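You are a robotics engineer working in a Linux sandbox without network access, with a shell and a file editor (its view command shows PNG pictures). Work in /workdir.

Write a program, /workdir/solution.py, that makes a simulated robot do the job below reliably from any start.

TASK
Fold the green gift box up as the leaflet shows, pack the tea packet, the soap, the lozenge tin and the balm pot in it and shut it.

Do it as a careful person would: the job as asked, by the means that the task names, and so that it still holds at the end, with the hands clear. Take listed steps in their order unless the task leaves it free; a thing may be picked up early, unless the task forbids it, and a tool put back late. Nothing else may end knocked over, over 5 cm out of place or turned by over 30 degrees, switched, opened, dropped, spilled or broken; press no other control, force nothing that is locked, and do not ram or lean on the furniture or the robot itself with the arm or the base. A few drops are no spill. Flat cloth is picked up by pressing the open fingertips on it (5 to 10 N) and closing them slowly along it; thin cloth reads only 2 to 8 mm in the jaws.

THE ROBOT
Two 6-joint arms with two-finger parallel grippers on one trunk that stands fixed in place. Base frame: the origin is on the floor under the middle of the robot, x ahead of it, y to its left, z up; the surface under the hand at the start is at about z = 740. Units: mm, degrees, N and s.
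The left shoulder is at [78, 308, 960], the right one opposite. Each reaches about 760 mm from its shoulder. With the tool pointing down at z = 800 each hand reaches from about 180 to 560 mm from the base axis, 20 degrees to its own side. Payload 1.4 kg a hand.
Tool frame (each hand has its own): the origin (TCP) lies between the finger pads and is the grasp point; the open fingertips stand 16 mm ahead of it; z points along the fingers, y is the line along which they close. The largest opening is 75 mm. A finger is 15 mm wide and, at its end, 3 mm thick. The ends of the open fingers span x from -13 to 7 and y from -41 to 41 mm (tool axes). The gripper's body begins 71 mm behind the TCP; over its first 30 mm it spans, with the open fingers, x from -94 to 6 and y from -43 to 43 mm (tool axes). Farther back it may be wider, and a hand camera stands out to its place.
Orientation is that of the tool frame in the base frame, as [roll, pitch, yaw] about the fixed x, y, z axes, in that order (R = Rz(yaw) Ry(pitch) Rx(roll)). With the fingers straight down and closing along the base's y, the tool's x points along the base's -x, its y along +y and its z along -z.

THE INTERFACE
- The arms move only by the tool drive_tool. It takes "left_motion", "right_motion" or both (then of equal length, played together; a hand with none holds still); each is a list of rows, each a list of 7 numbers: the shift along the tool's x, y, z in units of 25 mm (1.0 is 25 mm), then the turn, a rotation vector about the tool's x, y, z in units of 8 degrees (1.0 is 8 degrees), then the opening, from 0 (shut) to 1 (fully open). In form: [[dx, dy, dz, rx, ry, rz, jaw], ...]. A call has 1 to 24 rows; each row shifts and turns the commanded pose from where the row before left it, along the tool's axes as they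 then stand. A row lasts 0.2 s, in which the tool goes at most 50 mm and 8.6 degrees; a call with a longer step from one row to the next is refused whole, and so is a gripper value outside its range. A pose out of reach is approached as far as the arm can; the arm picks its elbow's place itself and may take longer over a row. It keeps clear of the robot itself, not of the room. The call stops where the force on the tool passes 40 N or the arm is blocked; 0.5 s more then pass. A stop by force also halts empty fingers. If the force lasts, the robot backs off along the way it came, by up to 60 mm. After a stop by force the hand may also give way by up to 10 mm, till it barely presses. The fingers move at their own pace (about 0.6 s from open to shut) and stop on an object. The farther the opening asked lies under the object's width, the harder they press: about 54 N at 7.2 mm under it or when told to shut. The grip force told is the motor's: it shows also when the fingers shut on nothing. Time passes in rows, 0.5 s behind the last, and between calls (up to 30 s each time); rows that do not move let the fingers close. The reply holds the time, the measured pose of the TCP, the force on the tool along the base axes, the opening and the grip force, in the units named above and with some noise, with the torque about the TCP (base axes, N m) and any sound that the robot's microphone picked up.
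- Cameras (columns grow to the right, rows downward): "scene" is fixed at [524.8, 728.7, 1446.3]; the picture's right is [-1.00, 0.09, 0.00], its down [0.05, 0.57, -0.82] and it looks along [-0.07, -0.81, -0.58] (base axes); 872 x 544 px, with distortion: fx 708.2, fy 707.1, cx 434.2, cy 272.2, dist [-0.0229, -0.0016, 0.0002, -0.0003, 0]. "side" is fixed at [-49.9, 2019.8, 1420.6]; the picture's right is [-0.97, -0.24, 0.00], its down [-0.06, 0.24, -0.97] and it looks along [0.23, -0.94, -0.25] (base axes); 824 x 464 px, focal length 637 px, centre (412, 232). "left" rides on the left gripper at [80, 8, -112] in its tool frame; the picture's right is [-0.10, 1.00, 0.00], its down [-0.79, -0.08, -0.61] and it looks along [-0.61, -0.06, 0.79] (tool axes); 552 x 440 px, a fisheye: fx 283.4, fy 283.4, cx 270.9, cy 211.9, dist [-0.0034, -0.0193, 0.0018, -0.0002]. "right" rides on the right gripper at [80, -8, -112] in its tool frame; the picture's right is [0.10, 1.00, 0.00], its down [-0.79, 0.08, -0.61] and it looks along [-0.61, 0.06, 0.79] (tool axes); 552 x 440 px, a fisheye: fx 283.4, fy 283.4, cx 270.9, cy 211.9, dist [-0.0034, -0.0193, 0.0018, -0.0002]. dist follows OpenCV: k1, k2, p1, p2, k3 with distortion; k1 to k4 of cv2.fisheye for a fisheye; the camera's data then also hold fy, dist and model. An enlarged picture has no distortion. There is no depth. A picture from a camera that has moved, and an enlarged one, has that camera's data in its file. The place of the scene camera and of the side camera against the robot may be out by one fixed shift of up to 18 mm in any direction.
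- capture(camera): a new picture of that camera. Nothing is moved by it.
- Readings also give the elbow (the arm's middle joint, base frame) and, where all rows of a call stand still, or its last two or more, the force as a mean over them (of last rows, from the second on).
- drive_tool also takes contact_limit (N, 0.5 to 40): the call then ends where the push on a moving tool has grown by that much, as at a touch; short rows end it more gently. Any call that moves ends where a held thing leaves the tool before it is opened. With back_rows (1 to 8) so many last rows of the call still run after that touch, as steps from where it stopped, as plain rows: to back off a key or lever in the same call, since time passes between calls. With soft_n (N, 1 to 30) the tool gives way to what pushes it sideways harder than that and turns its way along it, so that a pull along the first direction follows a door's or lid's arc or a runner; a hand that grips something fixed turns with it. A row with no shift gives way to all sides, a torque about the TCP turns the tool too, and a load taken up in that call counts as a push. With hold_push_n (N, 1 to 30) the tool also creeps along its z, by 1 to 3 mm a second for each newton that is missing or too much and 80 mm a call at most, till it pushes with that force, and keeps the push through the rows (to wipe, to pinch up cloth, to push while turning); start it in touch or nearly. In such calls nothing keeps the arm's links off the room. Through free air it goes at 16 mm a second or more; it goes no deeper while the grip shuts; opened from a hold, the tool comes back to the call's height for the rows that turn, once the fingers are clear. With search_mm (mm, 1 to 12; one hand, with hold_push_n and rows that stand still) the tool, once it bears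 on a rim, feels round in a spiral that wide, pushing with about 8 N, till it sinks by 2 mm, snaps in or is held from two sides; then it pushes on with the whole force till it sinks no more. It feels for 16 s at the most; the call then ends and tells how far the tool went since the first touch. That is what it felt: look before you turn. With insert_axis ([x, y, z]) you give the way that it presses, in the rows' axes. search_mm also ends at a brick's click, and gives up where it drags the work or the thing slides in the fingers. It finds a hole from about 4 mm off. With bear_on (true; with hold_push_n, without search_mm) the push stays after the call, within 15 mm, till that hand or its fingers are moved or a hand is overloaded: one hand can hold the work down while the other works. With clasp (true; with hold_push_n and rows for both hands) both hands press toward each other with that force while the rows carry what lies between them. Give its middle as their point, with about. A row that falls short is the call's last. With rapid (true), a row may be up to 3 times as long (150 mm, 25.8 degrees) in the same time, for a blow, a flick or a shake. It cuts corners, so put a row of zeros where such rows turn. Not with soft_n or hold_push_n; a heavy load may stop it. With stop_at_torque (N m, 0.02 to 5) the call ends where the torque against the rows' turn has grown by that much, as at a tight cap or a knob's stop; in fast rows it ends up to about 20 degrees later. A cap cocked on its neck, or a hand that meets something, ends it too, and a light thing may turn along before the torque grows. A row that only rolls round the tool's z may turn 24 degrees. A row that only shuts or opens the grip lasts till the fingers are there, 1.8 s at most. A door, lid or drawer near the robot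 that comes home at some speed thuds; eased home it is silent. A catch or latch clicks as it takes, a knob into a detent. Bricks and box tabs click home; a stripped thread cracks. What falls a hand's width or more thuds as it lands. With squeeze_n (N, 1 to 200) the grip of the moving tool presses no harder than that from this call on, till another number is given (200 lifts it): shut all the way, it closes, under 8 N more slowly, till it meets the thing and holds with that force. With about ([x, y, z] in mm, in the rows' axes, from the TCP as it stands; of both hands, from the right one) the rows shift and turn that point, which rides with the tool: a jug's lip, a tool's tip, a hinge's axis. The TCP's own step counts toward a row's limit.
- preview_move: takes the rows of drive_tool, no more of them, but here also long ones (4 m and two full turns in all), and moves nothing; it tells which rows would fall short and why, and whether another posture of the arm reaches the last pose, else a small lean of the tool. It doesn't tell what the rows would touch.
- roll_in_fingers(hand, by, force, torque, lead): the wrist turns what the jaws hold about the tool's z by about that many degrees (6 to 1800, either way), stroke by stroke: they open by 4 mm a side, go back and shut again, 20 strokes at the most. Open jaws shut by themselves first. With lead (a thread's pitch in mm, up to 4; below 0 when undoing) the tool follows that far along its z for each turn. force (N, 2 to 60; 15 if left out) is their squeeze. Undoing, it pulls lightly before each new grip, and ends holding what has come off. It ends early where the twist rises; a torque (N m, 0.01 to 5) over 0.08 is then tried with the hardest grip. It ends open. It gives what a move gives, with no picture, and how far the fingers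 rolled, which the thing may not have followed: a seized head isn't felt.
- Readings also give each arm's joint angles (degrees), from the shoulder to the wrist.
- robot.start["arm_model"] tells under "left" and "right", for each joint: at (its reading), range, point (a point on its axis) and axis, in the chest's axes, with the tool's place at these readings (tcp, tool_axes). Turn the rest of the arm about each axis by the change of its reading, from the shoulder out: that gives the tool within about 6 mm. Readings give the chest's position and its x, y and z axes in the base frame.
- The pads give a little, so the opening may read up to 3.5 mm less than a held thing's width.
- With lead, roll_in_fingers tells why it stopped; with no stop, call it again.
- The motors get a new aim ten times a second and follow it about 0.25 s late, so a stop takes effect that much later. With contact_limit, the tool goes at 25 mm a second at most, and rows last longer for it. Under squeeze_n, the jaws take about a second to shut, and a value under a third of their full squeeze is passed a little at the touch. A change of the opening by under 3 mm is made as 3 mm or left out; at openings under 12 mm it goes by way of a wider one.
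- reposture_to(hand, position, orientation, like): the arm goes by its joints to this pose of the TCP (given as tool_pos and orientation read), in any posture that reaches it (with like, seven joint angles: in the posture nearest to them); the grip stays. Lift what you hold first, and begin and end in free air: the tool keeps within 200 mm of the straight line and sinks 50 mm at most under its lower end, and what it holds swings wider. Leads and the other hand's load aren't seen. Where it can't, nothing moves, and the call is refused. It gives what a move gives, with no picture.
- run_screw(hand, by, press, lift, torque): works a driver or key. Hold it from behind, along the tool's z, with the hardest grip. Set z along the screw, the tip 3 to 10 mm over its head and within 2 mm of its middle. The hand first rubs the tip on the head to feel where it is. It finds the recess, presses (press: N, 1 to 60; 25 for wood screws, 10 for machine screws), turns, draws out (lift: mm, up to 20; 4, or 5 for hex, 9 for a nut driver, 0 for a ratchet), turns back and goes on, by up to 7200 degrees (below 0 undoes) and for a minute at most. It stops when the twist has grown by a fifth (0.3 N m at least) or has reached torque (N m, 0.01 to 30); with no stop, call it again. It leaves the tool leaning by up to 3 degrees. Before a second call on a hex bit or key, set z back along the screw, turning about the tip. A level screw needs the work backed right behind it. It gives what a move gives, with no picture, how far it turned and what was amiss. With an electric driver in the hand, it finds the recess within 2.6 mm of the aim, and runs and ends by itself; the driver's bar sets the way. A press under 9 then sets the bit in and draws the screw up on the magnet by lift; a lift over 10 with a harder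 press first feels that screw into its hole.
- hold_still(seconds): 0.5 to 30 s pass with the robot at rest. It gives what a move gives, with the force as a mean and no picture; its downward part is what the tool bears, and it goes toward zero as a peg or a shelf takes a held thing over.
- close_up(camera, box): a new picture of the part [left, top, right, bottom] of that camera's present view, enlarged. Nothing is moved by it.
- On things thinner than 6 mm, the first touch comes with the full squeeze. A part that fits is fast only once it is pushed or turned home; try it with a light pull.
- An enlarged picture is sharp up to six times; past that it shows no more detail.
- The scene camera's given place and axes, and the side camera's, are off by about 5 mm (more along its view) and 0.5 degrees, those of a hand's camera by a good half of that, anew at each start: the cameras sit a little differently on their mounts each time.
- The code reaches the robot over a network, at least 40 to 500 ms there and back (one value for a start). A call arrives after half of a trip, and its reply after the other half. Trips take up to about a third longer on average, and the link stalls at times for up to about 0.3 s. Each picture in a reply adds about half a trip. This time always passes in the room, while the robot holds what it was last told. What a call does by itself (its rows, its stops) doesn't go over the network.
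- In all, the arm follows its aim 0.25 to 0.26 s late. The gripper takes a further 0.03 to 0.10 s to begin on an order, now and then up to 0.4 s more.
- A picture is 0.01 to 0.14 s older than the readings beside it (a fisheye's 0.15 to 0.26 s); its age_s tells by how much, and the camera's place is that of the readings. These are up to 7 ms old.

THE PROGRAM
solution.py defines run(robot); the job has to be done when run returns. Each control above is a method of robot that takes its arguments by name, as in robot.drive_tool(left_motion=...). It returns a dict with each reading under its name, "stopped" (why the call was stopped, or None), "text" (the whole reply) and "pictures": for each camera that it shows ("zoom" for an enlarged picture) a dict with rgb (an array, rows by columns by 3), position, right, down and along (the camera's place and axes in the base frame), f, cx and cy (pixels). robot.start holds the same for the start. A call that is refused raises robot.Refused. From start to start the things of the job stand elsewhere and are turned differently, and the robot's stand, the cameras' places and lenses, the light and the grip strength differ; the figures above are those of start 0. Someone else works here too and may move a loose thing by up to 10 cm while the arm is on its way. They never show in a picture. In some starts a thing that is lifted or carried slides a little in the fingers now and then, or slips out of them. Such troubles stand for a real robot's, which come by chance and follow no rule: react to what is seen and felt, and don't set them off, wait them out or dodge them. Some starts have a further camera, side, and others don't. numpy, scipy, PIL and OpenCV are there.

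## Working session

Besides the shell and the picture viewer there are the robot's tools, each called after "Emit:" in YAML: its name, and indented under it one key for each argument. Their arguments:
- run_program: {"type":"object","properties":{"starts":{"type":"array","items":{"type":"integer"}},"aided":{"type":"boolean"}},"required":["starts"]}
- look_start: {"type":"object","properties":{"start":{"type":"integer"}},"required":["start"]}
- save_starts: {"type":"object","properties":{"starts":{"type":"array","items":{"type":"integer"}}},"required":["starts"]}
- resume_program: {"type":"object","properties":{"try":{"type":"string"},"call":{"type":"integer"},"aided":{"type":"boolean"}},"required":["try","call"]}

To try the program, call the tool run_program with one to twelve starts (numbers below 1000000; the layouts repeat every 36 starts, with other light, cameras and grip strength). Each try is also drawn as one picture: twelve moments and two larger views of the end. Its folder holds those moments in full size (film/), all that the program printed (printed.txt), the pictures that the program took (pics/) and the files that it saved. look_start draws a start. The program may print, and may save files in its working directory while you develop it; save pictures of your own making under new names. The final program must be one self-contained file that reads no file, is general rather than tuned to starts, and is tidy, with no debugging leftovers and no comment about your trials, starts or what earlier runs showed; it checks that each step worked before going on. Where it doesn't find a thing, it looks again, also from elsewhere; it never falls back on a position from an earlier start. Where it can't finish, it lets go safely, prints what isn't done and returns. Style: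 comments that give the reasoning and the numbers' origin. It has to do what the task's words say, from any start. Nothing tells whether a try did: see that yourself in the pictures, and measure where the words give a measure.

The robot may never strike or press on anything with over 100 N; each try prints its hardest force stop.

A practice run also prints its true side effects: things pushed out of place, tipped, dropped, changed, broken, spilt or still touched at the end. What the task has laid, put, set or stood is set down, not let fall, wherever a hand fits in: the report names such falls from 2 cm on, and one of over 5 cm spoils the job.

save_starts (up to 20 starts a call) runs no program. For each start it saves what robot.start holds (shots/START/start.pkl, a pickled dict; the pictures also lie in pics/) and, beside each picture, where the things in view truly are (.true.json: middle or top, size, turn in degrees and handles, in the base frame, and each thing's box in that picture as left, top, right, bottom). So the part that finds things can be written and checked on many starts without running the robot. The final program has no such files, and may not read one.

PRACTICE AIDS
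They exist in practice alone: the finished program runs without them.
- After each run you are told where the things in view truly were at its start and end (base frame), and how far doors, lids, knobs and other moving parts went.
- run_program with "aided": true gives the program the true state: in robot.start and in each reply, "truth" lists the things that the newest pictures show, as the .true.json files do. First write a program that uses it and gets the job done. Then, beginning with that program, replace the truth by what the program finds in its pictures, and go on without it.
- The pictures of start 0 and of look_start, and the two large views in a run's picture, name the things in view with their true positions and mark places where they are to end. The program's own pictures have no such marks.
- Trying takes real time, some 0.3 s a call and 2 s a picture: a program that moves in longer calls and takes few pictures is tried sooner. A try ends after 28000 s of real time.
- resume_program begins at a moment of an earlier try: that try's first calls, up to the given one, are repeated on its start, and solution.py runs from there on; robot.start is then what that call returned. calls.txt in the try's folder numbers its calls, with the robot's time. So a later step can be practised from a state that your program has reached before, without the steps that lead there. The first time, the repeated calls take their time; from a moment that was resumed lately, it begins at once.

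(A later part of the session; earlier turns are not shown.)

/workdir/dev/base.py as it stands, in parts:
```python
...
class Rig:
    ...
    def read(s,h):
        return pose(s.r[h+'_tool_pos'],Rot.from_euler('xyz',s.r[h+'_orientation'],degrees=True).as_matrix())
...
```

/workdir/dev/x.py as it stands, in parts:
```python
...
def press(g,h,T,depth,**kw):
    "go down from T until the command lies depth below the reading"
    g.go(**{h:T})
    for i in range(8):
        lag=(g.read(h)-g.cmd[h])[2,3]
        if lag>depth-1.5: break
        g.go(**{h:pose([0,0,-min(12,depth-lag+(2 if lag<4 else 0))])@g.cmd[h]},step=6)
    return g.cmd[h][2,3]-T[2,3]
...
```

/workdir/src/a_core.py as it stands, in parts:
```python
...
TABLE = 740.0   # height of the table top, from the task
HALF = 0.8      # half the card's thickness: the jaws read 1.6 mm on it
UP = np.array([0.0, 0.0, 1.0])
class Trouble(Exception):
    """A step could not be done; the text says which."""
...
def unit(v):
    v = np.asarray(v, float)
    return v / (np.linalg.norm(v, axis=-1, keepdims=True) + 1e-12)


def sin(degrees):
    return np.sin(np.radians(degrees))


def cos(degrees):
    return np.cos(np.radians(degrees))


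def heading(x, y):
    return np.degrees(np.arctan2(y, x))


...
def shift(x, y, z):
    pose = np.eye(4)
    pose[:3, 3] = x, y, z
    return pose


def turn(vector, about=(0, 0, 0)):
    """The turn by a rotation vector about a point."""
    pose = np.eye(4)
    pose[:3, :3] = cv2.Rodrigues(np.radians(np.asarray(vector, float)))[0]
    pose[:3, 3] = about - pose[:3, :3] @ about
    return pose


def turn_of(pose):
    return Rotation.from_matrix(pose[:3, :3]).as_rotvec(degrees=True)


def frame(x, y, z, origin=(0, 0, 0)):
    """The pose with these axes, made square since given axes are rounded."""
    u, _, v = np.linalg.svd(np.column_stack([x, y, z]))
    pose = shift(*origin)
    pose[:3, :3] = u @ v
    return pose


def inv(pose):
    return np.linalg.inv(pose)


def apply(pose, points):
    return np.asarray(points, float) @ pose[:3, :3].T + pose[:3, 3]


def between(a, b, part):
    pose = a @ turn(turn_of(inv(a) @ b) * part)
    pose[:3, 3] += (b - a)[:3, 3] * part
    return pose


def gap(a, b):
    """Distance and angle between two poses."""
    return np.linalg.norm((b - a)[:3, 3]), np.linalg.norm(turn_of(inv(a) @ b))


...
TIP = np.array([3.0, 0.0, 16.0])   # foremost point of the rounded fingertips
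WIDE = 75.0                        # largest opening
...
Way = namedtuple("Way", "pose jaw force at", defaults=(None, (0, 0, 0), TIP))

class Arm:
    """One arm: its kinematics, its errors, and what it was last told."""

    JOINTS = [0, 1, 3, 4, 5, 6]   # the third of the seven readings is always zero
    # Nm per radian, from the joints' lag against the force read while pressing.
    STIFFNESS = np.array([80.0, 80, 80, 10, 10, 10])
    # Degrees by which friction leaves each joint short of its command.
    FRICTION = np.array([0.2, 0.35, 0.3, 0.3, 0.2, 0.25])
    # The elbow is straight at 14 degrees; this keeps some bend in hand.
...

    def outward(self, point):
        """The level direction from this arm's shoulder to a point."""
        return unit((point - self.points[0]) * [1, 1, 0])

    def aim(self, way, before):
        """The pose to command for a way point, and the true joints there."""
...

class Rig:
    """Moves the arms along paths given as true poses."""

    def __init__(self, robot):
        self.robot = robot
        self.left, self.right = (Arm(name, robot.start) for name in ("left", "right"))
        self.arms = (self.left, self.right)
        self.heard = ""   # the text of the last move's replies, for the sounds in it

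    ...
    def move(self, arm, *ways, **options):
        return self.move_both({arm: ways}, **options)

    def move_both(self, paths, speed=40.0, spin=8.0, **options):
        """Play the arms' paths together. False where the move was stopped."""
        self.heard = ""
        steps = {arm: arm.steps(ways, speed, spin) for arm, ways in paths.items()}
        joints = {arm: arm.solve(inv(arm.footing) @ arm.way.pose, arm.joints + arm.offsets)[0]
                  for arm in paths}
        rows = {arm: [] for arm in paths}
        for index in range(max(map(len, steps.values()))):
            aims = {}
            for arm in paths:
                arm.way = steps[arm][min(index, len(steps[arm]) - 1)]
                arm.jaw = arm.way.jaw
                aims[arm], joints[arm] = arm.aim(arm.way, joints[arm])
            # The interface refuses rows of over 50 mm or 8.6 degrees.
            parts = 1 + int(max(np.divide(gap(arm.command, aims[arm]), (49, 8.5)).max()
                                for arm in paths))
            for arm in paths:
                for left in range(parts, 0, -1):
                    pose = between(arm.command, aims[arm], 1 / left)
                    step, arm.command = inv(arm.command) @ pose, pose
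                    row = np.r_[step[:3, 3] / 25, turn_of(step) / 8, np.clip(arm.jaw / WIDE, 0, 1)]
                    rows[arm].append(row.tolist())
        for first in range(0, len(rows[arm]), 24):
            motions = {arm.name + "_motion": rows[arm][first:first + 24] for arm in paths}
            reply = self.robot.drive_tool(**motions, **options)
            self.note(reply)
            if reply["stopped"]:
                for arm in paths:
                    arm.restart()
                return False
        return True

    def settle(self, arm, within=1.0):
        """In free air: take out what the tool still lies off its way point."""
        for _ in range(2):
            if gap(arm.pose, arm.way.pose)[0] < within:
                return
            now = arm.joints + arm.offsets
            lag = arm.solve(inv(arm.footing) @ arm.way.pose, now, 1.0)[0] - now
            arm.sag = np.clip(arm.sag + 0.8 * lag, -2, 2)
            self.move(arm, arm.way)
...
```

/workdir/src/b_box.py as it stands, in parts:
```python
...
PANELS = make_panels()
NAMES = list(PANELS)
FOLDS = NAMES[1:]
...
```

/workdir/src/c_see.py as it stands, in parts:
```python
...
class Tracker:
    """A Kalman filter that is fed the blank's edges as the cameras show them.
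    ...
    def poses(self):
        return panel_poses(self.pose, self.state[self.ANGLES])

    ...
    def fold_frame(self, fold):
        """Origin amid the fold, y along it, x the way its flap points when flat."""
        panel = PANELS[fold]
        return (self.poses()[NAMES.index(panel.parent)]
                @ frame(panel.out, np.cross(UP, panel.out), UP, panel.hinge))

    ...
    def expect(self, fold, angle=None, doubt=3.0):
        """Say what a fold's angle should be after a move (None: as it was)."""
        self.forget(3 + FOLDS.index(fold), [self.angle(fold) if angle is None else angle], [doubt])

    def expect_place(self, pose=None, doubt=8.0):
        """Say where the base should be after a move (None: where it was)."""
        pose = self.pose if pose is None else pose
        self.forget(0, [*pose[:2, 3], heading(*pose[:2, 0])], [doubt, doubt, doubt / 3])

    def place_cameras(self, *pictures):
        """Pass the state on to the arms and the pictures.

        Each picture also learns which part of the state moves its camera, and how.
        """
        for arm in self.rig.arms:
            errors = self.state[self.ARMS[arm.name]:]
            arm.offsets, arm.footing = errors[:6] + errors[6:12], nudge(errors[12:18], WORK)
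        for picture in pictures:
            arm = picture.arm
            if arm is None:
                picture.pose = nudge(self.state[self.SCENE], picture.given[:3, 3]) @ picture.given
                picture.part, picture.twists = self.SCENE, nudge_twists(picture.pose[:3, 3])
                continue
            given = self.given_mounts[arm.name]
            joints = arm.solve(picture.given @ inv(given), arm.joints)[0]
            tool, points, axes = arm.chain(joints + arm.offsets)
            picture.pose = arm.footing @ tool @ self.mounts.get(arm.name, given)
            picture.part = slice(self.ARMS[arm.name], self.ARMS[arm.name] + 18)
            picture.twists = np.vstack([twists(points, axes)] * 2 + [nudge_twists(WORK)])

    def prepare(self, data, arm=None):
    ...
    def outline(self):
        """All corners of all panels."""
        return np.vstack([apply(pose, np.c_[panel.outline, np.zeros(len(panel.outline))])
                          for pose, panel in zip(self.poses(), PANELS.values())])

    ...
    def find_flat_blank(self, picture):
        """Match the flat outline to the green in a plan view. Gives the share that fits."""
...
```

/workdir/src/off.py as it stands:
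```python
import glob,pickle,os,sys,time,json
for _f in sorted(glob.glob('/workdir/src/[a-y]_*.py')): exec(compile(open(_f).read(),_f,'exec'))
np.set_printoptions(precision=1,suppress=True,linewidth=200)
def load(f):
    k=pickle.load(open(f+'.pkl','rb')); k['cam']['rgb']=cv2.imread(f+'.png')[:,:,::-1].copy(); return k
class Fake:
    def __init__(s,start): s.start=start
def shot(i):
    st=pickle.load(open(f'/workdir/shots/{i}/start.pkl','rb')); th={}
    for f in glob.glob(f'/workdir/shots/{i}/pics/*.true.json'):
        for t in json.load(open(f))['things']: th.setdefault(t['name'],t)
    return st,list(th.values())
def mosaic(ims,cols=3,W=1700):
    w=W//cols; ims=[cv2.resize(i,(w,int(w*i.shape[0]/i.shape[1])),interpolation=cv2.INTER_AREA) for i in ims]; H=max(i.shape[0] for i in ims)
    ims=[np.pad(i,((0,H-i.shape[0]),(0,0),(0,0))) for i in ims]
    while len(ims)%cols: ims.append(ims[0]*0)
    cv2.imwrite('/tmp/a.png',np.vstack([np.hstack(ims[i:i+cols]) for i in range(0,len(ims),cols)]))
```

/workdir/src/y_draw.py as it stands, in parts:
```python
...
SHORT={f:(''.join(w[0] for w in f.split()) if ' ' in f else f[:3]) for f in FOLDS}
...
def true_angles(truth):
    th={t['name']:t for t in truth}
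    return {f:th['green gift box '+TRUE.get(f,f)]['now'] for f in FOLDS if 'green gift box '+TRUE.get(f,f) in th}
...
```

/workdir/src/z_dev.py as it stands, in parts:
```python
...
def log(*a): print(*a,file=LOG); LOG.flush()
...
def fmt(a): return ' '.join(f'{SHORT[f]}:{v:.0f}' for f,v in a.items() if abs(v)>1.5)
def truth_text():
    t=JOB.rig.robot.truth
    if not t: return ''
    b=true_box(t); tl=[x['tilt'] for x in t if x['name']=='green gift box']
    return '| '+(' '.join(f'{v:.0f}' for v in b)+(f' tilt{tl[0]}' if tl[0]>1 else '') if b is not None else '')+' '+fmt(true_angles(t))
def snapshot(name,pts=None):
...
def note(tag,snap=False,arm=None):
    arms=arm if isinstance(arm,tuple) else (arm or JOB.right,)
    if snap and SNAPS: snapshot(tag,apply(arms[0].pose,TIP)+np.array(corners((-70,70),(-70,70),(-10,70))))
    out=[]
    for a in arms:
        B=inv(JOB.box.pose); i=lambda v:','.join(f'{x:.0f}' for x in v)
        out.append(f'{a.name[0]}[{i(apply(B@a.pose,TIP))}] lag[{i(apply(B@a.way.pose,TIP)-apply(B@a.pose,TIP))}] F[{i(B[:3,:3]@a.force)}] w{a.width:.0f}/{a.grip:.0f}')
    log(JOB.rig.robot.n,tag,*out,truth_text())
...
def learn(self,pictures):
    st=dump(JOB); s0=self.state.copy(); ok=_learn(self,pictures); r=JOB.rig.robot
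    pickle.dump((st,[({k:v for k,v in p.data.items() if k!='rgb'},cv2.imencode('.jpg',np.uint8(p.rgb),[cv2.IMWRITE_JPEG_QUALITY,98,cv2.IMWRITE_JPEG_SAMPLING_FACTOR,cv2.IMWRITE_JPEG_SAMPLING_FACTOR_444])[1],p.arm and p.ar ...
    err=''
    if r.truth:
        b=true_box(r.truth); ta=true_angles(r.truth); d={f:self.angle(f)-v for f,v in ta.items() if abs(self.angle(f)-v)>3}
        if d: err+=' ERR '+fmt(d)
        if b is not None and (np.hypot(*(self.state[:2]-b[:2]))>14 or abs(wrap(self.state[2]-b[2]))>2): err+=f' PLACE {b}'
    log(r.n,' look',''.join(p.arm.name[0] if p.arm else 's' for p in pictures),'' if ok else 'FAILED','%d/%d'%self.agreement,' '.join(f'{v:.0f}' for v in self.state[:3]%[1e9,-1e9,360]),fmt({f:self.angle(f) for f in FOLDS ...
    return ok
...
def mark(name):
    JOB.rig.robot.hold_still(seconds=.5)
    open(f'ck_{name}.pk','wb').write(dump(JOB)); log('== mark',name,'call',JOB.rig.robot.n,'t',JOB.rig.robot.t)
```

```bash
cd /workdir/src; cp -r /workdir/src /workdir/dev/src_v1; python3 - <<'E'
import re
s=open('a_core.py').read()
a=s.index('class Arm:'); b=s.index('class Rig:')
new='''def placed(pose, way):
    """A way point that is given in the axes of `pose`, in the axes outside it."""
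    return way._replace(pose=pose @ way.pose, force=pose[:3, :3] @ way.force)


def lifted(way, height):
    """The way point in free air that far above a given one."""
    return Way(shift(0, 0, height) @ way.pose, way.jaw, at=way.at)


class Arm:
    """One arm: its kinematics, its errors, and what it was last told."""

    JOINTS = [0, 1, 3, 4, 5, 6]   # the third of the seven readings is always zero
    # Nm per radian, from the joints' lag against the force read while pressing.
    STIFFNESS = np.array([80.0, 80, 80, 10, 10, 10])
    # Degrees by which friction leaves each joint short of its command.
    FRICTION = np.array([0.2, 0.35, 0.3, 0.3, 0.2, 0.25])
    # Facing ahead with the upper arm upright and the hand straight down.
    SQUARE = np.array([0.0, 0, 90, 90, 90, 0])

    def __init__(self, name, start):
        self.name = name
        model = start["arm_model"][name]
        chest = np.round(start["chest position"])
        self.home = np.array(model["at"])[self.JOINTS]
        self.limits = np.array(model["range"], float)[self.JOINTS].T
        self.limits[0, 2] = 24   # the elbow is straight at 14; keep some bend in hand
        self.points = np.array(model["point"])[self.JOINTS] + chest
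        self.axes = unit(np.array(model["axis"])[self.JOINTS])
        self.tool = frame(*model["tool_axes"], np.array(model["tcp"]) + chest)
        tool, (_, shoulder, elbow, wrist, cross, _), _ = self.chain(self.SQUARE)
        self.shoulder = shoulder - self.points[0]
        self.links = np.linalg.norm(elbow - shoulder), np.linalg.norm(wrist - elbow), wrist[2] - cross[2]
        self.crook = heading(*(wrist - elbow)[::2])
        self.cross = apply(inv(tool), wrist - UP * self.links[2])   # where the last two axes meet
        self.offsets = np.zeros(6)   # true joint angles less their readings
        self.footing = np.eye(4)     # what is left of the error beside those
        self.sag = np.zeros(6)       # steady lag of the joints in free air
        self.note(start)
        self.restart()
        self.jaw = min(WIDE, self.width)

    def chain(self, joints):
        """The tool's pose, and a point and the direction of each joint's axis."""
        pose, points, axes = np.eye(4), [], []
        for point, axis, angle in zip(self.points, self.axes, joints - self.home):
            points.append(apply(pose, point))
            axes.append(pose[:3, :3] @ axis)
            pose = pose @ turn(axis * angle, point)
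        return pose @ self.tool, np.array(points), np.array(axes)

    def solve(self, pose):
        """Joint angles for a pose, or for a stack of them, whatever their limits."""
        upper, fore, drop = self.links
        x, y, z = (pose[..., :3, :3] @ self.cross + pose[..., :3, 3] - self.points[0]).T
        facing = heading(x, y)
        ahead = Rotation.from_rotvec(np.multiply.outer(-facing, UP), degrees=True)
        pitch, lean, roll = (ahead * Rotation.from_matrix(pose[..., :3, :3] * [-1, 1, -1])
                             ).as_euler("YXZ", degrees=True).T
        out = np.hypot(x, y) + drop * sin(pitch) - self.shoulder[0]
        up = z + drop * cos(pitch) - self.shoulder[2]
        bend = acos((out ** 2 + up ** 2 - upper ** 2 - fore ** 2) / (2 * upper * fore))
        lift = heading(up, out) - heading(upper + fore * cos(bend), fore * sin(bend))
        elbow = bend + self.crook
        return np.stack([facing, lift, elbow, pitch - lift - elbow + 180, 90 - lean, -roll], -1)

    def note(self, reply):
        """Take in the readings of a reply."""
        self.reading = shift(*reply[self.name + "_tool_pos"])
        self.reading[:3, :3] = Rotation.from_euler(
            "xyz", reply[self.name + "_orientation"], degrees=True).as_matrix()
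        self.joints = self.solve(self.reading)
        self.width = reply[self.name + "_gripper_width"]
        self.grip = reply[self.name + "_finger_force"]
        self.force = np.array(reply[self.name + "_wrist_force"])

    def restart(self):
        """At the start and after a stop the commanded pose is the measured one."""
        self.command = self.reading
        self.drag = np.zeros(6)   # the friction that the command makes up for
        self.way = Way(self.pose)

    @property
    def pose(self):
        return self.footing @ self.chain(self.joints + self.offsets)[0]

    def posture(self, pose):
        """The joints' readings at which the tool truly has a pose."""
        return self.solve(inv(self.footing) @ pose) - self.offsets

    def strain(self, way):
        """The joints are springs: degrees to command beyond their place for a force."""
        pose, points, axes = self.chain(self.solve(way.pose))
        torque = np.cross(axes, apply(pose, way.at) - points) @ way.force / 1000
        return np.degrees(torque / self.STIFFNESS)

    def margin(self, joints):
        """Degrees to the nearest limit of a joint."""
        return np.minimum(joints - self.limits[0], self.limits[1] - joints).min(-1)

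    def reaches(self, *ways):
        return all(self.margin(self.posture(way.pose) + strain) > 3
                   for way in ways for strain in (0, self.strain(way)))

    def aim(self, way):
        """Go on to a way point; gives the pose to command for it."""
        joints = self.posture(way.pose)
        self.drag = np.clip(self.drag + joints - self.posture(self.way.pose), -self.FRICTION, self.FRICTION)
        self.way, self.jaw = way, way.jaw
        return self.chain(np.clip(joints + self.strain(way) + self.drag + self.sag, *self.limits))[0]

    def steps(self, ways, speed, spin):
        """Way points one row apart, at most `speed` mm and `spin` degrees."""
        last, steps = self.way._replace(jaw=self.jaw), []
        for way in ways:
            way = way._replace(jaw=last.jaw if way.jaw is None else way.jaw)
            far, angle = gap(last.pose, way.pose)
            # The joints take up a load at different paces: over 6 N a row the tip skids.
            push = np.linalg.norm(np.subtract(way.force, last.force))
            count = max(1, int(np.ceil(max(far / speed, angle / spin, push / 6) - 1e-6)))
            for part in np.arange(1, count + 1) / count:
                steps.append(Way(between(last.pose, way.pose, part), *(
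                    np.multiply(a, 1 - part) + np.multiply(b, part) for a, b in zip(last[1:], way[1:]))))
            last = way
        return steps


'''
s=s[:a]+new+s[b:]
s=s.replace('''def heading(x, y):''','''def acos(value):
    return np.degrees(np.arccos(np.clip(value, -1, 1)))


def asin(value):
    return 90 - acos(value)


def heading(x, y):''')
a=s.index('    def move_both')
s=s[:a]+'''    def move_both(self, paths, speed=40.0, spin=8.0, **options):
        """Play the arms' paths together. False where the move was stopped."""
        self.heard = ""
        steps = {arm: arm.steps(ways, speed, spin) for arm, ways in paths.items()}
        rows = {arm: [] for arm in paths}
        for index in range(max(map(len, steps.values()))):
            aims = {arm: arm.aim(ways[min(index, len(ways) - 1)]) for arm, ways in steps.items()}
            # The interface refuses rows of over 50 mm or 8.6 degrees.
            parts = 1 + int(max(np.divide(gap(arm.command, aims[arm]), (49, 8.5)).max()
                                for arm in paths))
            for arm in paths:
                for left in range(parts, 0, -1):
                    pose = between(arm.command, aims[arm], 1 / left)
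                    step, arm.command = inv(arm.command) @ pose, pose
                    row = np.r_[step[:3, 3] / 25, turn_of(step) / 8, np.clip(arm.jaw / WIDE, 0, 1)]
                    rows[arm].append(row.tolist())
        for first in range(0, len(rows[arm]), 24):
            motions = {arm.name + "_motion": rows[arm][first:first + 24] for arm in paths}
            reply = self.robot.drive_tool(**motions, **options)
            self.note(reply)
            if reply["stopped"]:
                for arm in paths:
                    arm.restart()
                return False
        return True

    def settle(self, arm, within=1.5):
        """In free air: take out what the tool still lies off its way point."""
        for _ in range(2):
            if gap(arm.pose, arm.way.pose)[0] < within:
                return
            arm.sag = np.clip(arm.sag + 0.7 * (arm.posture(arm.way.pose) - arm.joints), -2, 2)
            self.move(arm, arm.way)

    def route(self, arm, goal, height):
        """Way points up to `height`, across and down to the goal."""
        if arm.margin(arm.posture(goal.pose)) < 0:
            raise Trouble(f"the {arm.name} hand does not reach {np.round(goal.pose[:3, 3])}")
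        ends = [shift(0, 0, max(0.0, height - pose[2, 3])) @ pose for pose in (arm.way.pose, goal.pose)]
        here, there = map(arm.solve, ends)
        ways = [Way(ends[0])] if ends[0][2, 3] > arm.way.pose[2, 3] + 1 else []
        # Turning as the joints would keeps the wrist's roll within its range.
        count = 1 + int(np.abs(there - here).max() / 40)
        for part in np.arange(1, count + 1) / count:
            pose = arm.chain(here + (there - here) * part)[0]
            pose[:3, 3] = between(*ends, part)[:3, 3]
            ways.append(Way(pose, goal.jaw))
        return ways + [goal]


'''
open('a_core.py','w').write(s)
s=open('c_see.py').read()
s=s.replace("joints = arm.solve(picture.given @ inv(given), arm.joints)[0]","joints = arm.solve(picture.given @ inv(given))")
open('c_see.py','w').write(s)
E
cat > /tmp/t.py <<'E'
exec(open('/workdir/src/off.py').read())
np.set_printoptions(precision=2,suppress=True)
for i in (0,6,32):
  st,tr=shot(i)
  for n in ('left','right'):
    a=Arm(n,st); e=[]
    for k in range(200):
        q=np.array([0,40,80,40,90,0])+np.random.uniform(-1,1,6)*[60,40,45,45,40,110]
        T=a.chain(q)[0]; e.append(gap(T,a.chain(a.solve(T))[0]))
    print(np.max(e,0),a.joints-np.array(st[n+'_joint angles'])[a.JOINTS])
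print(a.solve(np.array([T,T])).shape)
E
python3 /tmp/t.py
```

```text
[1214.87  179.46] [48.56 -0.01 -0.    0.01 -1.21 48.36]
[0.14 0.01] [-0.02  0.07  0.    0.05  0.01 -0.02]
[1150.78  179.5 ] [-63.57   0.01  -0.09   0.05   0.58 -63.17]
[0.14 0.01] [-0.06 -0.05  0.09 -0.11 -0.05 -0.06]
[1245.64  179.23] [-38.17   0.08  -0.09   0.03  -0.41 -38.17]
[0.21 0.01] [-0.01  0.   -0.04  0.04 -0.02 -0.01]
(2, 6)
```

```bash
cd /workdir/src; python3 - <<'E'
s=open('a_core.py').read()
s=s.replace('''        tool, (_, shoulder, elbow, wrist, cross, _), _ = self.chain(self.SQUARE)
''','''        tool, (_, shoulder, elbow, wrist, cross, _), axes = self.chain(self.SQUARE)
        self.mirror = np.sign(axes[0, 2])   # the left arm's joints count the other way round
''')
s=s.replace('''        return np.stack([facing, lift, elbow, pitch - lift - elbow + 180, 90 - lean, -roll], -1)''','''        return np.stack([self.mirror * facing, lift, elbow, pitch - lift - elbow + 180,
                         90 - self.mirror * lean, -self.mirror * roll], -1)''')
s=s.replace('''    def aim(self, way):''','''    def outward(self, point):
        """The level direction from this arm's shoulder to a point."""
        return unit((point - self.points[0]) * [1, 1, 0])

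    def aim(self, way):''')
open('a_core.py','w').write(s)
E
python3 /tmp/t.py
cat > d_job.py <<'E'
# --------------------------------------------------------------------------
# The job
# --------------------------------------------------------------------------

X, Y = np.eye(3)[:2]
FLOOR = 2 * HALF   # the top of flat card above the table
WALL = 48.4        # the box's height


def pad(side, width):
    """The tip of one finger's pad (tool axes); side is +1 or -1 along the tool's y."""
    return TIP + [0, side * width / 2, 0]


def hand(point, closing, pointing=-UP, at=TIP):
    """The tool's pose with its point `at` at a point, and its y and z as given."""
    x = unit(np.cross(closing, pointing))
    return frame(x, np.cross(unit(pointing), x), unit(pointing), point) @ shift(*-np.asarray(at))


def stand(foot, toward, tilt, width, side, press=0.0):
    """One fingertip at `foot`; the other lies `toward` from it, raised by a tilt of the hand."""
    at = pad(-side, width)
    pose = hand(foot, side * (toward * cos(tilt) + UP * sin(tilt)), toward * sin(tilt) - UP * cos(tilt), at)
    return Way(pose, width, -press * UP, at)


def bearing(way, press):
    """Way points that land on a way point lightly, and then press."""
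    return [way._replace(force=-part * UP) for part in (0, 3, 3, press)]


def easy_side(arm, point, closing):
    """+1 or -1: which way along a line the tool's y takes less roll of the wrist."""
    return 1 if np.cross(UP, arm.outward(point)) @ closing > 0 else -1


def leaning(arm, point, closing, least=0, jaw=WIDE):
    """The most upright way point at a place that the arm reaches, leaning away from it."""
    upright = hand(point, closing * easy_side(arm, point, closing))
    for tilt in range(least, 61, 5):
        pose = turn(np.cross(arm.outward(point), UP) * tilt, point) @ upright
        if arm.reaches(Way(pose), Way(shift(*arm.outward(point) * 20 + UP * 30) @ pose)):
            return Way(pose, jaw)
    raise Trouble(f"the {arm.name} hand does not reach {np.round(point)}")


def set_after(peak):
    """The angle that a fold keeps: the card springs back by about half."""
    return max(0.0, 0.53 * (peak - 4))


def lying(x, y, yaw):
    return shift(x, y, TABLE + HALF) @ turn(UP * yaw)


class Job:
    def __init__(self, robot):
        self.rig = Rig(robot)
        self.left, self.right = self.rig.arms
        self.box = Tracker(self.rig)

    def at(self, x, y, z=0.0):
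        """A point given in the box's axes."""
        return apply(self.box.pose, (x, y, z))

    def clearance(self):
        """A height at which the fingertips pass over the box and the goods."""
        return max(self.box.outline()[:, 2].max(), TABLE + 30) + 40

    def go(self, arm, way):
        self.rig.move(arm, *self.rig.route(arm, way, self.clearance()), speed=45)

    def play(self, arm, *ways, **options):
        """Move along way points that are given in the box's axes."""
        return self.rig.move(arm, *(placed(self.box.pose, way) for way in ways), **options)

    def hover(self, arm, way):
        """Go above a way point in the box's axes, and look from there."""
        way = placed(self.box.pose, way)
        self.go(arm, lifted(way, self.clearance() - way.pose[2, 3]))
        self.look(arm)

    def land(self, arm, way):
        self.play(arm, way, speed=25)
        self.rig.settle(arm)

    def park(self, arm):
        point = arm.points[0] * [1, 1, 0] + [230, 0 if arm is self.left else -130, TABLE + 200]
        self.go(arm, leaning(arm, point, np.cross(UP, arm.outward(point))))

    def look(self, *arms, scene=False):
        if not self.box.look(*arms, scene=scene):
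            self.box.expect_place(doubt=35)
            if not self.box.look(*arms, scene=True):
                raise Trouble("the box is lost from sight")

    def view(self, arm, target, roll=0.0, tilt=0, height=110.0):
        """Bring the hand's camera to where it looks at a point of the table."""
        closing = turn(UP * roll)[:3, :3] @ np.cross(UP, arm.outward(target))
        point = target + UP * height
        over = np.linalg.norm((point - arm.points[0])[:2]) - 560
        self.go(arm, leaning(arm, point - arm.outward(point) * max(over, 0), closing, tilt))

    def survey(self):
        """Find the blank, and learn the hands' errors from views of it."""
        picture = self.box.prepare(self.rig.robot.start["pictures"]["scene"])
        if self.box.find_flat_blank(picture) < 0.3 or not self.box.learn([picture]):
            raise Trouble("the blank is not to be seen")
        for x, y, roll, tilt in ((0, 120, 0, 0), (60, 0, 75, 0), (60, 180, -75, 25)):
            self.view(self.right, self.at(x, y), roll, tilt)
            self.look(self.right)
        self.park(self.right)
        for x, y, roll in ((60, -170, 0), (0, -150, -60)):
            self.view(self.left, self.at(x, y), roll)
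            self.look(self.left)
        self.park(self.left)
        self.look(scene=True)

    def slide(self, goal):
        """Draw the blank over the table under one fingertip of the right hand."""
        arm = self.right
        toward = self.box.pose[:3, :3].T @ np.cross(UP, arm.outward(self.at(0, 50)))
        way = stand(np.array([0, 50, HALF]), toward, 0, 10, 1)
        self.go(arm, placed(self.box.pose, lifted(way, 8)))
        start, end = placed(self.box.pose, way), placed(goal, way)
        force = 6 * (0.75 * unit((end.pose - start.pose)[:3, 3]) - UP)
        self.rig.move(arm, *bearing(start, 6), start._replace(force=force), end._replace(force=force),
                      speed=12, spin=4)
        note('slid')
        self.box.expect_place(shift(*(arm.pose - end.pose)[:3, 3]) @ goal, 15)
        self.rig.move(arm, Way(arm.pose), lifted(Way(arm.pose, WIDE), 100))
        self.look(arm, scene=True)

    def carry(self, goal, side=1):
        """Move the box by its right side."""
        arm = self.right
        way = Way(hand((87, 0, 18), side * X), 45)
        self.go(arm, placed(self.box.pose, way))
        held = way._replace(jaw=0)
        self.play(arm, held, squeeze_n=20)
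        self.rig.move(arm, placed(goal, held), speed=15, spin=4)
        note('carried')
        self.box.expect_place(goal, 12)
        self.play(arm, way, way, lifted(way._replace(jaw=WIDE), 90))
        self.box.expect("right side")
        self.look(arm, scene=True)

    def flap(self, fold):
        """Length and angle of the line from a fold to the edge of its flap."""
        last = "inner" if fold == "top" else fold
        panel = PANELS[last]
        reach = 46.7 if fold == "top" else ((panel.outline - panel.hinge[:2]) @ panel.out[:2]).max()
        x, _, z = apply(inv(self.box.fold_frame(fold)) @ self.box.poses()[NAMES.index(last)],
                        panel.hinge + reach * panel.out)
        return np.hypot(x, z), heading(x, z)

    def pinch(self, fold, most=170.0, most_tilt=40.0, squeeze=14.0, press=22.0):
        """Turn a flap up between one finger on its parent and one behind its edge."""
        arm, box, panel = self.right, self.box, PANELS[fold]
        side = easy_side(arm, self.at(*panel.hinge), box.pose[:3, :3] @ panel.out)
        length, start = self.flap(fold)
        edge = length * max(0, cos(start))
        inside = min(WIDE - edge - (6 if start < 8 else 3), 0.9 * length)

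        def way(tilt, width, press=0.0, foot=inside):
            return stand(panel.hinge - foot * panel.out + HALF * UP, panel.out, tilt, width, side, press)

        first = -2.5 if start < 8 else 4
        wide = way(first, WIDE, foot=min(inside, WIDE - edge - (6 if start < 8 else 15)))
        self.hover(arm, wide)
        self.land(arm, lifted(wide, 6))
        down = way(first, WIDE)._replace(at=TIP) if start < 8 else way(first, WIDE)
        self.play(arm, lifted(down, 4), *bearing(down, press), speed=10)
        note('down')
        width = inside + edge
        self.play(arm, way(first, width, press)._replace(jaw=width - 9, at=down.at), squeeze_n=squeeze)
        note('squeezed')
        # While the edge sticks to the pad, tilting the hand about the inner fingertip
        # turns the flap; once it leans far enough on the pad it slides and the jaws shut.
        ways, tilt, peak = [], 4, start
        while tilt < most_tilt and arm.reaches(placed(box.pose, way(tilt + 4, width, press))):
            tilt += 4
            lead = asin(min(0.9, sin(start) + inside * sin(tilt) / length))
            width = min(width, inside * cos(tilt) + length * cos(max(lead, start - tilt)))
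            peak = max(peak, tilt + lead)
            ways.append(way(tilt, width - 3, press)._replace(jaw=width - 12))
            if lead > 50 and tilt >= 24:
                break
        self.play(arm, *ways)
        note(f'tilted {tilt} w{width:.0f}')
        if arm.grip < 5 and peak > 55:
            least = max(9, inside * cos(tilt) + length * cos(most - tilt))
            self.play(arm, *(way(tilt, w, press) for w in np.linspace(arm.width, least, 7)[1:]))
            peak = tilt + acos((arm.width - inside * cos(tilt)) / length)
        note(f'peak {peak:.0f}', snap=True)
        opening = [way(tilt, w, 6) for w in np.linspace(arm.width, WIDE, int((WIDE - arm.width) / 15) + 2)]
        self.play(arm, *opening, way(tilt, WIDE), lifted(way(tilt, WIDE, foot=inside - 8), 15),
                  lifted(way(tilt / 2, WIDE, foot=20), length + 15), lifted(way(0, WIDE), length + 50))
        box.expect_place()
        if fold == "top":
            for part in ("top", "inner"):
                box.expect(part, (start + set_after(peak)) / 4, 6 + abs(set_after(peak) - start) / 8)
        else:
            box.expect(fold, (start + set_after(peak)) / 2, 8 + abs(set_after(peak) - start) / 4)
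            for child in FOLDS:
                if PANELS[child].parent == fold and peak > 130:
                    box.expect(child, doubt=10)
        self.look(arm, scene=True)

    def ear_ways(self, fold):
        panel = PANELS[fold]
        inward = -np.sign(panel.hinge[0]) * X
        hinge = -86.3 * inward + panel.hinge[1] * Y + HALF * UP
        side = np.sign(np.cross(inward, -UP) @ panel.out)

        def spot(angle, radius):
            return hinge + radius * (inward * sin(angle) + panel.out * cos(angle))

        def sweep(angle, radius, foot=spot(108, 72)):
            span = spot(angle - 6, radius) - foot
            width = min(WIDE, np.linalg.norm(span) - 2.5)
            return stand(foot, unit(span), asin(5 / width), width, side, 6)

        def draw(width, foot=spot(73, 52)):
            return stand(foot, -inward, 6, width, side, 6)

        arc = [sweep(angle, min(38, 21 + angle / 5)) for angle in range(15, 166, 15)]
        return ([lifted(draw(WIDE, spot(65, 36)), 5)],
                [lifted(draw(WIDE), 4), *bearing(draw(WIDE), 6), *(draw(w) for w in (62, 50, 40, 32, 26, 26))],
                [draw(40), draw(55), lifted(draw(55), 0), lifted(draw(55), 5), lifted(arc[0], 5), *bearing(arc[0], 6)],
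                arc[1:],
                [*arc[-3:2:-2], lifted(arc[4], 0), lifted(arc[4], 70)])

    def ear(self, fold):
        arm = self.right
        (wide,), *parts = self.ear_ways(fold)
        log('margins', [round(float(arm.margin(arm.posture(self.box.pose @ w.pose)))) for p in parts for w in p[::3]])
        self.hover(arm, wide)
        self.land(arm, wide)
        for k, part in enumerate(parts):
            self.play(arm, *part, speed=15)
            note(f'ear{k}', snap=k in (0, 2))
        self.box.expect_place()
        self.box.expect(fold, 75, 20)
        self.box.expect(PANELS[fold].parent)
        self.look(arm, scene=True)


E
python3 - <<'E'
s=open('/workdir/src/z_dev.py').read()
s=s.replace("i(apply(B@a.pose,TIP))}] lag[{i(apply(B@a.way.pose,TIP)-apply(B@a.pose,TIP))}]","i(apply(B@a.pose,at))}] lag[{i(apply(B@a.way.pose,a.way.at)-apply(B@a.pose,at))}]")
s=s.replace("        B=inv(JOB.box.pose);","        at=pad(np.sign(round(a.way.at[1],1)),a.width); B=inv(JOB.box.pose);")
# print only changed angles
s=s.replace("""+' '+fmt(true_angles(t))""","""+' '+changed(true_angles(t))""")
s=s.replace("def truth_text():","""LAST={}
def changed(a):
    d={f:v for f,v in a.items() if abs(v-LAST.get(f,0))>1.4}; LAST.update(d); return ' '.join(f'{SHORT[f]}:{v:.0f}' for f,v in d.items())
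def truth_text():""")
s=s.replace("    log(r.n,' look'","    if len(pictures)>1: log(r.n,'seen',truth_text())\n    log(r.n,' look'")
open('/workdir/src/z_dev.py','w').write(s)
E
cat > e3.py <<'E'
def script(j):
    j.survey(); mark('survey')
    x,y,yaw=j.box.state[:3]
    j.slide(lying(445,y-10,yaw))
    for fold in('right side','left side'):
        log('--',fold)
        for k in range(5):
            if j.box.angle(fold)>74: break
            j.pinch(fold,most=150)
        if fold=='right side': j.carry(lying(440,-230,175))
    mark('sides')
    for fold in ('right front ear','left front ear'): j.ear(fold)
    j.carry(lying(440,-230,200))
    for fold in ('right back ear','left back ear'): j.ear(fold)
    mark('ears')
    for k in range(5):
        if j.flap('top')[1]>60: break
        j.pinch('top')
    mark('top')
E
./mk e3.py; cat > /tmp/t.py <<'E'
exec(open('/workdir/src/off.py').read())
st,tr=shot(6); j=Job(Fake(st)); a=j.right
for f in ('right front ear','left front ear','right back ear','left back ear'):
    ws=sum(j.ear_ways(f),[])
    print(f,[(yaw,round(min(a.margin(a.posture(lying(440,-230,yaw)@w.pose)) for w in ws))) for yaw in range(160,211,10)])
E
python3 /tmp/t.py
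```

```text
[0.15 0.01] [ 0.04 -0.01 -0.    0.01  0.01  0.04]
[0.15 0.01] [-0.02  0.07  0.    0.05  0.01 -0.02]
[0.09 0.01] [-0.03  0.01 -0.09  0.05  0.02 -0.03]
[0.14 0.01] [-0.06 -0.05  0.09 -0.11 -0.05 -0.06]
[0.15 0.01] [-0.03  0.08 -0.09  0.03  0.01 -0.03]
[0.22 0.01] [-0.01  0.   -0.04  0.04 -0.02 -0.01]
(2, 6)
right front ear [(160, 29), (170, 30), (180, 31), (190, 30), (200, 19), (210, 8)]
left front ear [(160, 20), (170, 15), (180, 6), (190, -4), (200, -14), (210, -24)]
right back ear [(160, -5), (170, 7), (180, 18), (190, 29), (200, 31), (210, 30)]
left back ear [(160, -36), (170, -25), (180, -15), (190, -4), (200, 5), (210, 14)]
```

Emit:
run_program:
  starts: [6]
  aided: true

```text
start 6: the program ran to its end; ended at 237 s after 151 calls; force stops 1, the hardest at 40 N; side effects: gift box right side is still touched; picture: runs/020_start6/film.png
truly, at the start (base frame, mm): green gift box middle [497.0, -212.0, 741.0], turned 171.0 degrees; tea packet middle [379.0, 76.0, 758.0], turned -97.0 degrees; green gift box inside top [497.0, -214.0, 742.0], turned 171.0 degrees; soap middle [395.0, 170.0, 758.0], turned -97.0 degrees; lozenge tin middle [478.0, 156.0, 757.0], turned -97.0 degrees; balm pot middle [462.0, 62.0, 757.0], turned -99.0 degrees; green gift box right side middle [388.0, -195.0, 741.0], turned to 0.0 degrees (shut 90.0, open 0.0); green gift box right back ear middle [372.0, -293.0, 741.0], turned to 0.0 degrees (shut 90.0, open 0.0); goods board middle [429.0, 116.0, 744.0], turned -99.0 degrees; green gift box right front ear middle [404.0, -94.0, 741.0], turned to -0.0 degrees (shut 90.0, open 0.0); green gift box back wall middle [481.0, -311.0, 741.0], turned to -0.0 degrees (shut 90.0, open 0.0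); green gift box right lid wing middle [365.0, -392.0, 741.0], turned to 0.0 degrees (shut 90.0, open 0.0); green gift box front wall middle [513.0, -113.0, 741.0], turned to -0.0 degrees (shut 90.0, open 0.0); green gift box wall top middle [517.0, -87.0, 741.0], turned to -0.0 degrees (shut 90.0, open 0.0); green gift box inner wall middle [521.0, -60.0, 741.0], turned to -0.0 degrees (shut 90.0, open 0.0); green gift box lid middle [466.0, -405.0, 741.0], turned to 0.0 degrees (shut 90.0, open 0.0)
truly, at the end (base frame, mm): green gift box middle [-59.0, -201.0, 106.0], turned 89.0 degrees; tea packet middle [379.0, 76.0, 758.0], turned -97.0 degrees; green gift box inside top [-57.0, -200.0, 105.0], turned 89.0 degrees; soap middle [395.0, 170.0, 758.0], turned -97.0 degrees; lozenge tin middle [478.0, 156.0, 757.0], turned -97.0 degrees; balm pot middle [462.0, 62.0, 757.0], turned -99.0 degrees; goods board middle [429.0, 116.0, 744.0], turned -99.0 degrees; yellow t-shirt middle [669.0, 220.0, 774.0], its own corners (two of the hem, then the upper outer ends) [[608.0, 213.0, 742.0], [665.0, 222.0, 741.0], [708.0, 129.0, 741.0], [621.0, 287.0, 741.0]], the middle of its top edge [752.0, 211.0, 742.0], 19% lying open
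truly, parts that move: green gift box right side turns from 90 (shut) to 0 (open) degrees: 0 at the start, 0 to 144.4 on the way, 77.5 at the end; green gift box right back ear turns from 90 (shut) to 0 (open) degrees: 0 at the start, -14.1 to 0 on the way, -3.6 at the end; green gift box right front ear turns from 90 (shut) to 0 (open) degrees: -0 at the start, -14.1 to 7.6 on the way, 1.5 at the end; green gift box back wall turns from 90 (shut) to 0 (open) degrees: -0 at the start, -0.9 to 0.1 on the way, -0.9 at the end; green gift box right lid wing turns from 90 (shut) to 0 (open) degrees: 0 at the start, 0 to 0.1 on the way, 0.1 at the end; green gift box front wall turns from 90 (shut) to 0 (open) degrees: -0 at the start, -3.4 to 0.3 on the way, -1 at the end; green gift box wall top turns from 90 (shut) to 0 (open) degrees: -0 at the start, -4.8 to 0.1 on the way, -1 at the end; green gift box inner wall turns from 90 (shut) to 0 (open) degrees: -0 at the start, -5 to 0.1 on the way, -1 at the end
```

```bash
cd /workdir/src; ./lg
```

```text
== runs/020_start6
== mark survey call 15 t 29.0
17 slid r[56,71,3] lag[-8,-4,-2] F[-5,-2,6] w10/0 | 448 -221 171 
20 seen | 447 -221 171 
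-- right side
24 down r[105,-1,-1] lag[-2,1,0] F[-2,0,22] w74/0 | 447 -221 171 
25 squeezed r[104,1,-1] lag[-4,-1,0] F[2,0,22] w65/14 | 445 -220 171 
26 tilted 36 w63 r[74,-2,2] lag[-9,2,-1] F[6,1,22] w51/0 | 448 -221 171 rs:20
27 peak 51 r[74,-2,2] lag[-9,2,-1] F[6,1,22] w51/0 | 448 -221 171 
30 seen | 450 -222 171 
34 down r[62,-2,0] lag[-3,2,1] F[0,1,22] w75/0 | 450 -222 171 
35 squeezed r[63,-1,0] lag[-5,1,0] F[2,-1,22] w71/11 | 450 -221 171 
36 tilted 36 w57 r[62,-3,2] lag[-3,3,-1] F[2,-0,20] w56/4 | 452 -222 171 rs:66
38 peak 99 r[69,-3,2] lag[-9,3,-1] F[14,5,28] w44/15 | 464 -224 170 rs:55
41 seen | 464 -225 170 rs:31
47 down r[56,-1,0] lag[-0,1,1] F[-2,-0,20] w75/0 | 464 -225 170 
48 squeezed r[59,-1,0] lag[-5,1,1] F[-0,-1,21] w70/9 | 465 -225 170 
49 tilted 28 w56 r[60,-3,2] lag[-4,3,-1] F[-1,-1,19] w46/0 | 465 -225 170 rs:86
51 peak 132 r[60,-2,2] lag[-4,2,-1] F[5,1,22] w15/3 | 465 -225 170 rs:137 rfe:-2 rbe:-2
54 seen | 468 -227 169 rs:70
58 down r[44,-2,-0] lag[-2,2,1] F[-0,-1,22] w75/0 | 468 -227 169 
59 squeezed r[46,-3,0] lag[-11,3,0] F[2,0,21] w53/0 | 466 -226 169 rs:82
60 tilted 24 w60 r[44,-3,2] lag[-1,3,-1] F[5,1,20] w50/0 | 466 -226 169 rs:102
62 peak 132 r[48,-3,2] lag[-5,3,-1] F[4,1,23] w25/5 | 466 -226 169 rs:144 rfe:-14 rbe:-14
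65 seen | 470 -228 169 rs:78 rfe:-3 rbe:-4
68 carried r[111,11,20] lag[2,1,-2] F[-6,-2,-2] w2/24 | 446 -226 174 rs:89
71 seen | 446 -226 174 rs:78
-- left side
77 down r[-102,-1,-4] lag[-1,1,3] F[6,2,20] w75/0 | 446 -226 174 
78 squeezed r[-101,-3,-3] lag[1,3,3] F[2,1,19] w66/15 | 447 -226 174 
79 tilted 40 w62 r[-63,-1,-4] lag[-2,1,5] F[-4,0,17] w49/0 | 446 -226 174 ls:14
81 peak 136 r[-63,-1,-5] lag[-2,1,6] F[-3,2,19] w11/0 | 447 -226 174 
84 seen | 442 -225 175 
90 down r[-57,0,-2] lag[-4,-0,3] F[-1,-0,20] w75/0 | 442 -225 175 
91 squeezed r[-58,0,-2] lag[-1,-0,2] F[0,-0,19] w73/15 | 442 -225 175 
92 tilted 40 w59 r[-57,1,-4] lag[-4,-1,5] F[-0,1,19] w55/4 | 438 -225 175 ls:62
94 peak 99 r[-59,-2,-5] lag[-2,2,5] F[-4,2,22] w44/16 | 424 -224 177 ls:51
97 seen | 419 -224 178 ls:29
103 down r[-55,-0,-2] lag[-1,0,3] F[-3,-0,21] w75/0 | 419 -224 178 
104 squeezed r[-59,-0,-2] lag[4,0,2] F[1,-1,19] w68/7 | 419 -224 178 
  NOTE 105 ['stopped in row 6 (right hand): the force on the tool passed its limit at 40 N (the readings are from after the stop); the commanded pose is now the me']
105 tilted 28 w56 r[-95,0,17] lag[0,0,0] F[-1,1,1] w48/0 | 410 -224 178 
107 peak 141 r[-57,-2,-4] lag[1,2,5] F[-8,-1,14] w8/0 | 406 -223 179 
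110 seen | 397 -223 180 
116 down r[-54,-2,-1] lag[-2,2,2] F[-4,-1,21] w75/0 | 397 -223 180 
117 squeezed r[-60,-3,-1] lag[6,3,2] F[5,2,20] w65/7 | 396 -223 180 ls:33
118 tilted 28 w56 r[-59,-4,-2] lag[3,4,3] F[-3,1,13] w46/3 | 384 -222 181 rs:76 ls:61
120 peak 104 r[-53,-7,-1] lag[-3,7,2] F[-7,-0,18] w39/10 | 372 -221 182 
123 seen | 365 -221 182 ls:31
128 down r[-53,-2,-1] lag[-2,2,2] F[-3,0,22] w74/0 | 365 -221 182 
129 squeezed r[-56,-2,-0] lag[2,2,1] F[-3,-1,20] w70/9 | 364 -221 182 
130 tilted 24 w58 r[-60,-6,-1] lag[4,6,1] F[-4,-1,13] w47/2 | 350 -222 183 ls:55
132 peak 100 r[-48,-9,-1] lag[-8,9,2] F[-5,1,14] w40/12 | 334 -220 184 
135 seen | 330 -222 183 ls:32
== mark sides call 136 t 213.5
margins [48, 48, 51, 53, 52, 50, 52, 52, 55, 52, 45, 52, 55]
143 ear0 r[39,-90,1] lag[-3,2,-0] F[3,-0,6] w49/0 | 329 -222 184 tilt7 rs:102 rfe:8
144 ear1 r[45,-48,-3] lag[-27,-3,4] F[6,-1,8] w74/0 | 207 -149 73 tilt62 fro:-3 top:-5 inn:-5 rs:78 rfe:2
  NOTE 145 ['heard: thud']
146 ear2 r[39,-46,-8] lag[-21,-4,9] F[-3,-2,-1] w54/0 | 208 -106 107 tilt96 fro:-1 top:-1 inn:-1
147 ear3 r[16,-48,69] lag[2,-2,2] F[2,1,-3] w47/0 | -59 -201 89 tilt137 
149 seen | -59 -201 89 tilt137 
149  look rs FAILED 12/463 332 -226 184 rs:77 rfe:75 rbe:-4 ls:32  PLACE [ -59. -201.   89.]
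151 seen | -59 -201 89 tilt137 
151  look rs FAILED 8/443 332 -226 184 rs:77 rfe:75 rbe:-4 ls:32  PLACE [ -59. -201.   89.]
Traceback (most recent call last):
  File "solution.py", line 1186, in run
    try: script(JOB)
  File "solution.py", line 1203, in script
    for fold in ('right front ear','left front ear'): j.ear(fold)
  File "solution.py", line 1091, in ear
    self.look(arm, scene=True)
  File "solution.py", line 940, in look
    raise Trouble("the box is lost from sight")
<run_path>.Trouble: the box is lost from sight

end 234.6 real 370
```

```bash
cd /workdir/src; python3 - <<'E'
s=open('mk').read()
s=s.replace("""    f=glob.glob(f'/workdir/runs/{sys.argv[2]}*/ck_{sys.argv[3]}.pk')[0]; b=open(f,'rb').read();""","""    m=sys.argv[3]; f=glob.glob(f'/workdir/runs/{sys.argv[2]}*/'+(f'k{int(m):04d}.pk' if m.isdigit() else f'ck_{m}.pk'))[0]; b=open(f,'rb').read(); b=pickle.loads(b)[0] if m.isdigit() else b;""")
open('mk','w').write(s)
E
cat > e4.py <<'E'
def script(j):
    a=j.right; box=j.box
    j.look(a,scene=True)
    def jl():
        log('     way-q',a.posture(a.way.pose)-a.joints,'cmd-q',a.solve(a.command)-a.joints,'q',a.joints.round())
    fold='left side'; panel=PANELS[fold]
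    for k in range(2):
        side=easy_side(a,j.at(*panel.hinge),box.pose[:3,:3]@panel.out)
        length,start=j.flap(fold); edge=length*cos(start); inside=WIDE-edge-(6 if start<8 else 3)
        def way(tilt,width,press=0.0,foot=inside): return stand(panel.hinge-foot*panel.out+HALF*UP,panel.out,tilt,width,side,press)
        first=-2.5 if start<8 else 4
        wide=way(first,WIDE,foot=min(inside,WIDE-edge-(6 if start<8 else 15)))
        j.hover(a,wide); j.land(a,lifted(wide,6))
        down=way(first,WIDE)._replace(at=TIP) if start<8 else way(first,WIDE)
        j.play(a,lifted(down,4),*bearing(down,22),speed=10); note('down'); jl()
        width=inside+edge
        j.play(a,way(first,width,22)._replace(jaw=width-9,at=down.at),squeeze_n=10); note('sq')
        for tilt in range(8,41,8):
            lead=asin(min(.9,sin(start)+inside*sin(tilt)/length)); width=min(width,inside*cos(tilt)+length*cos(lead))
            j.play(a,way(tilt,width-3,22)._replace(jaw=width-12),spin=2); note(f't{tilt} w{width:.0f}')
            if tilt in (24,40): jl()
        j.play(a,*[way(tilt,w,6) for w in np.linspace(a.width,WIDE,4)]); note('opened')
        j.play(a,way(tilt,WIDE),lifted(way(tilt,WIDE,foot=inside-8),15),lifted(way(0,WIDE),90)); note('up')
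        box.expect_place(); box.expect(fold,30,20); j.look(a,scene=True)
E
./mk e4.py 020 71
```

```text
resume 020_start6 71
```

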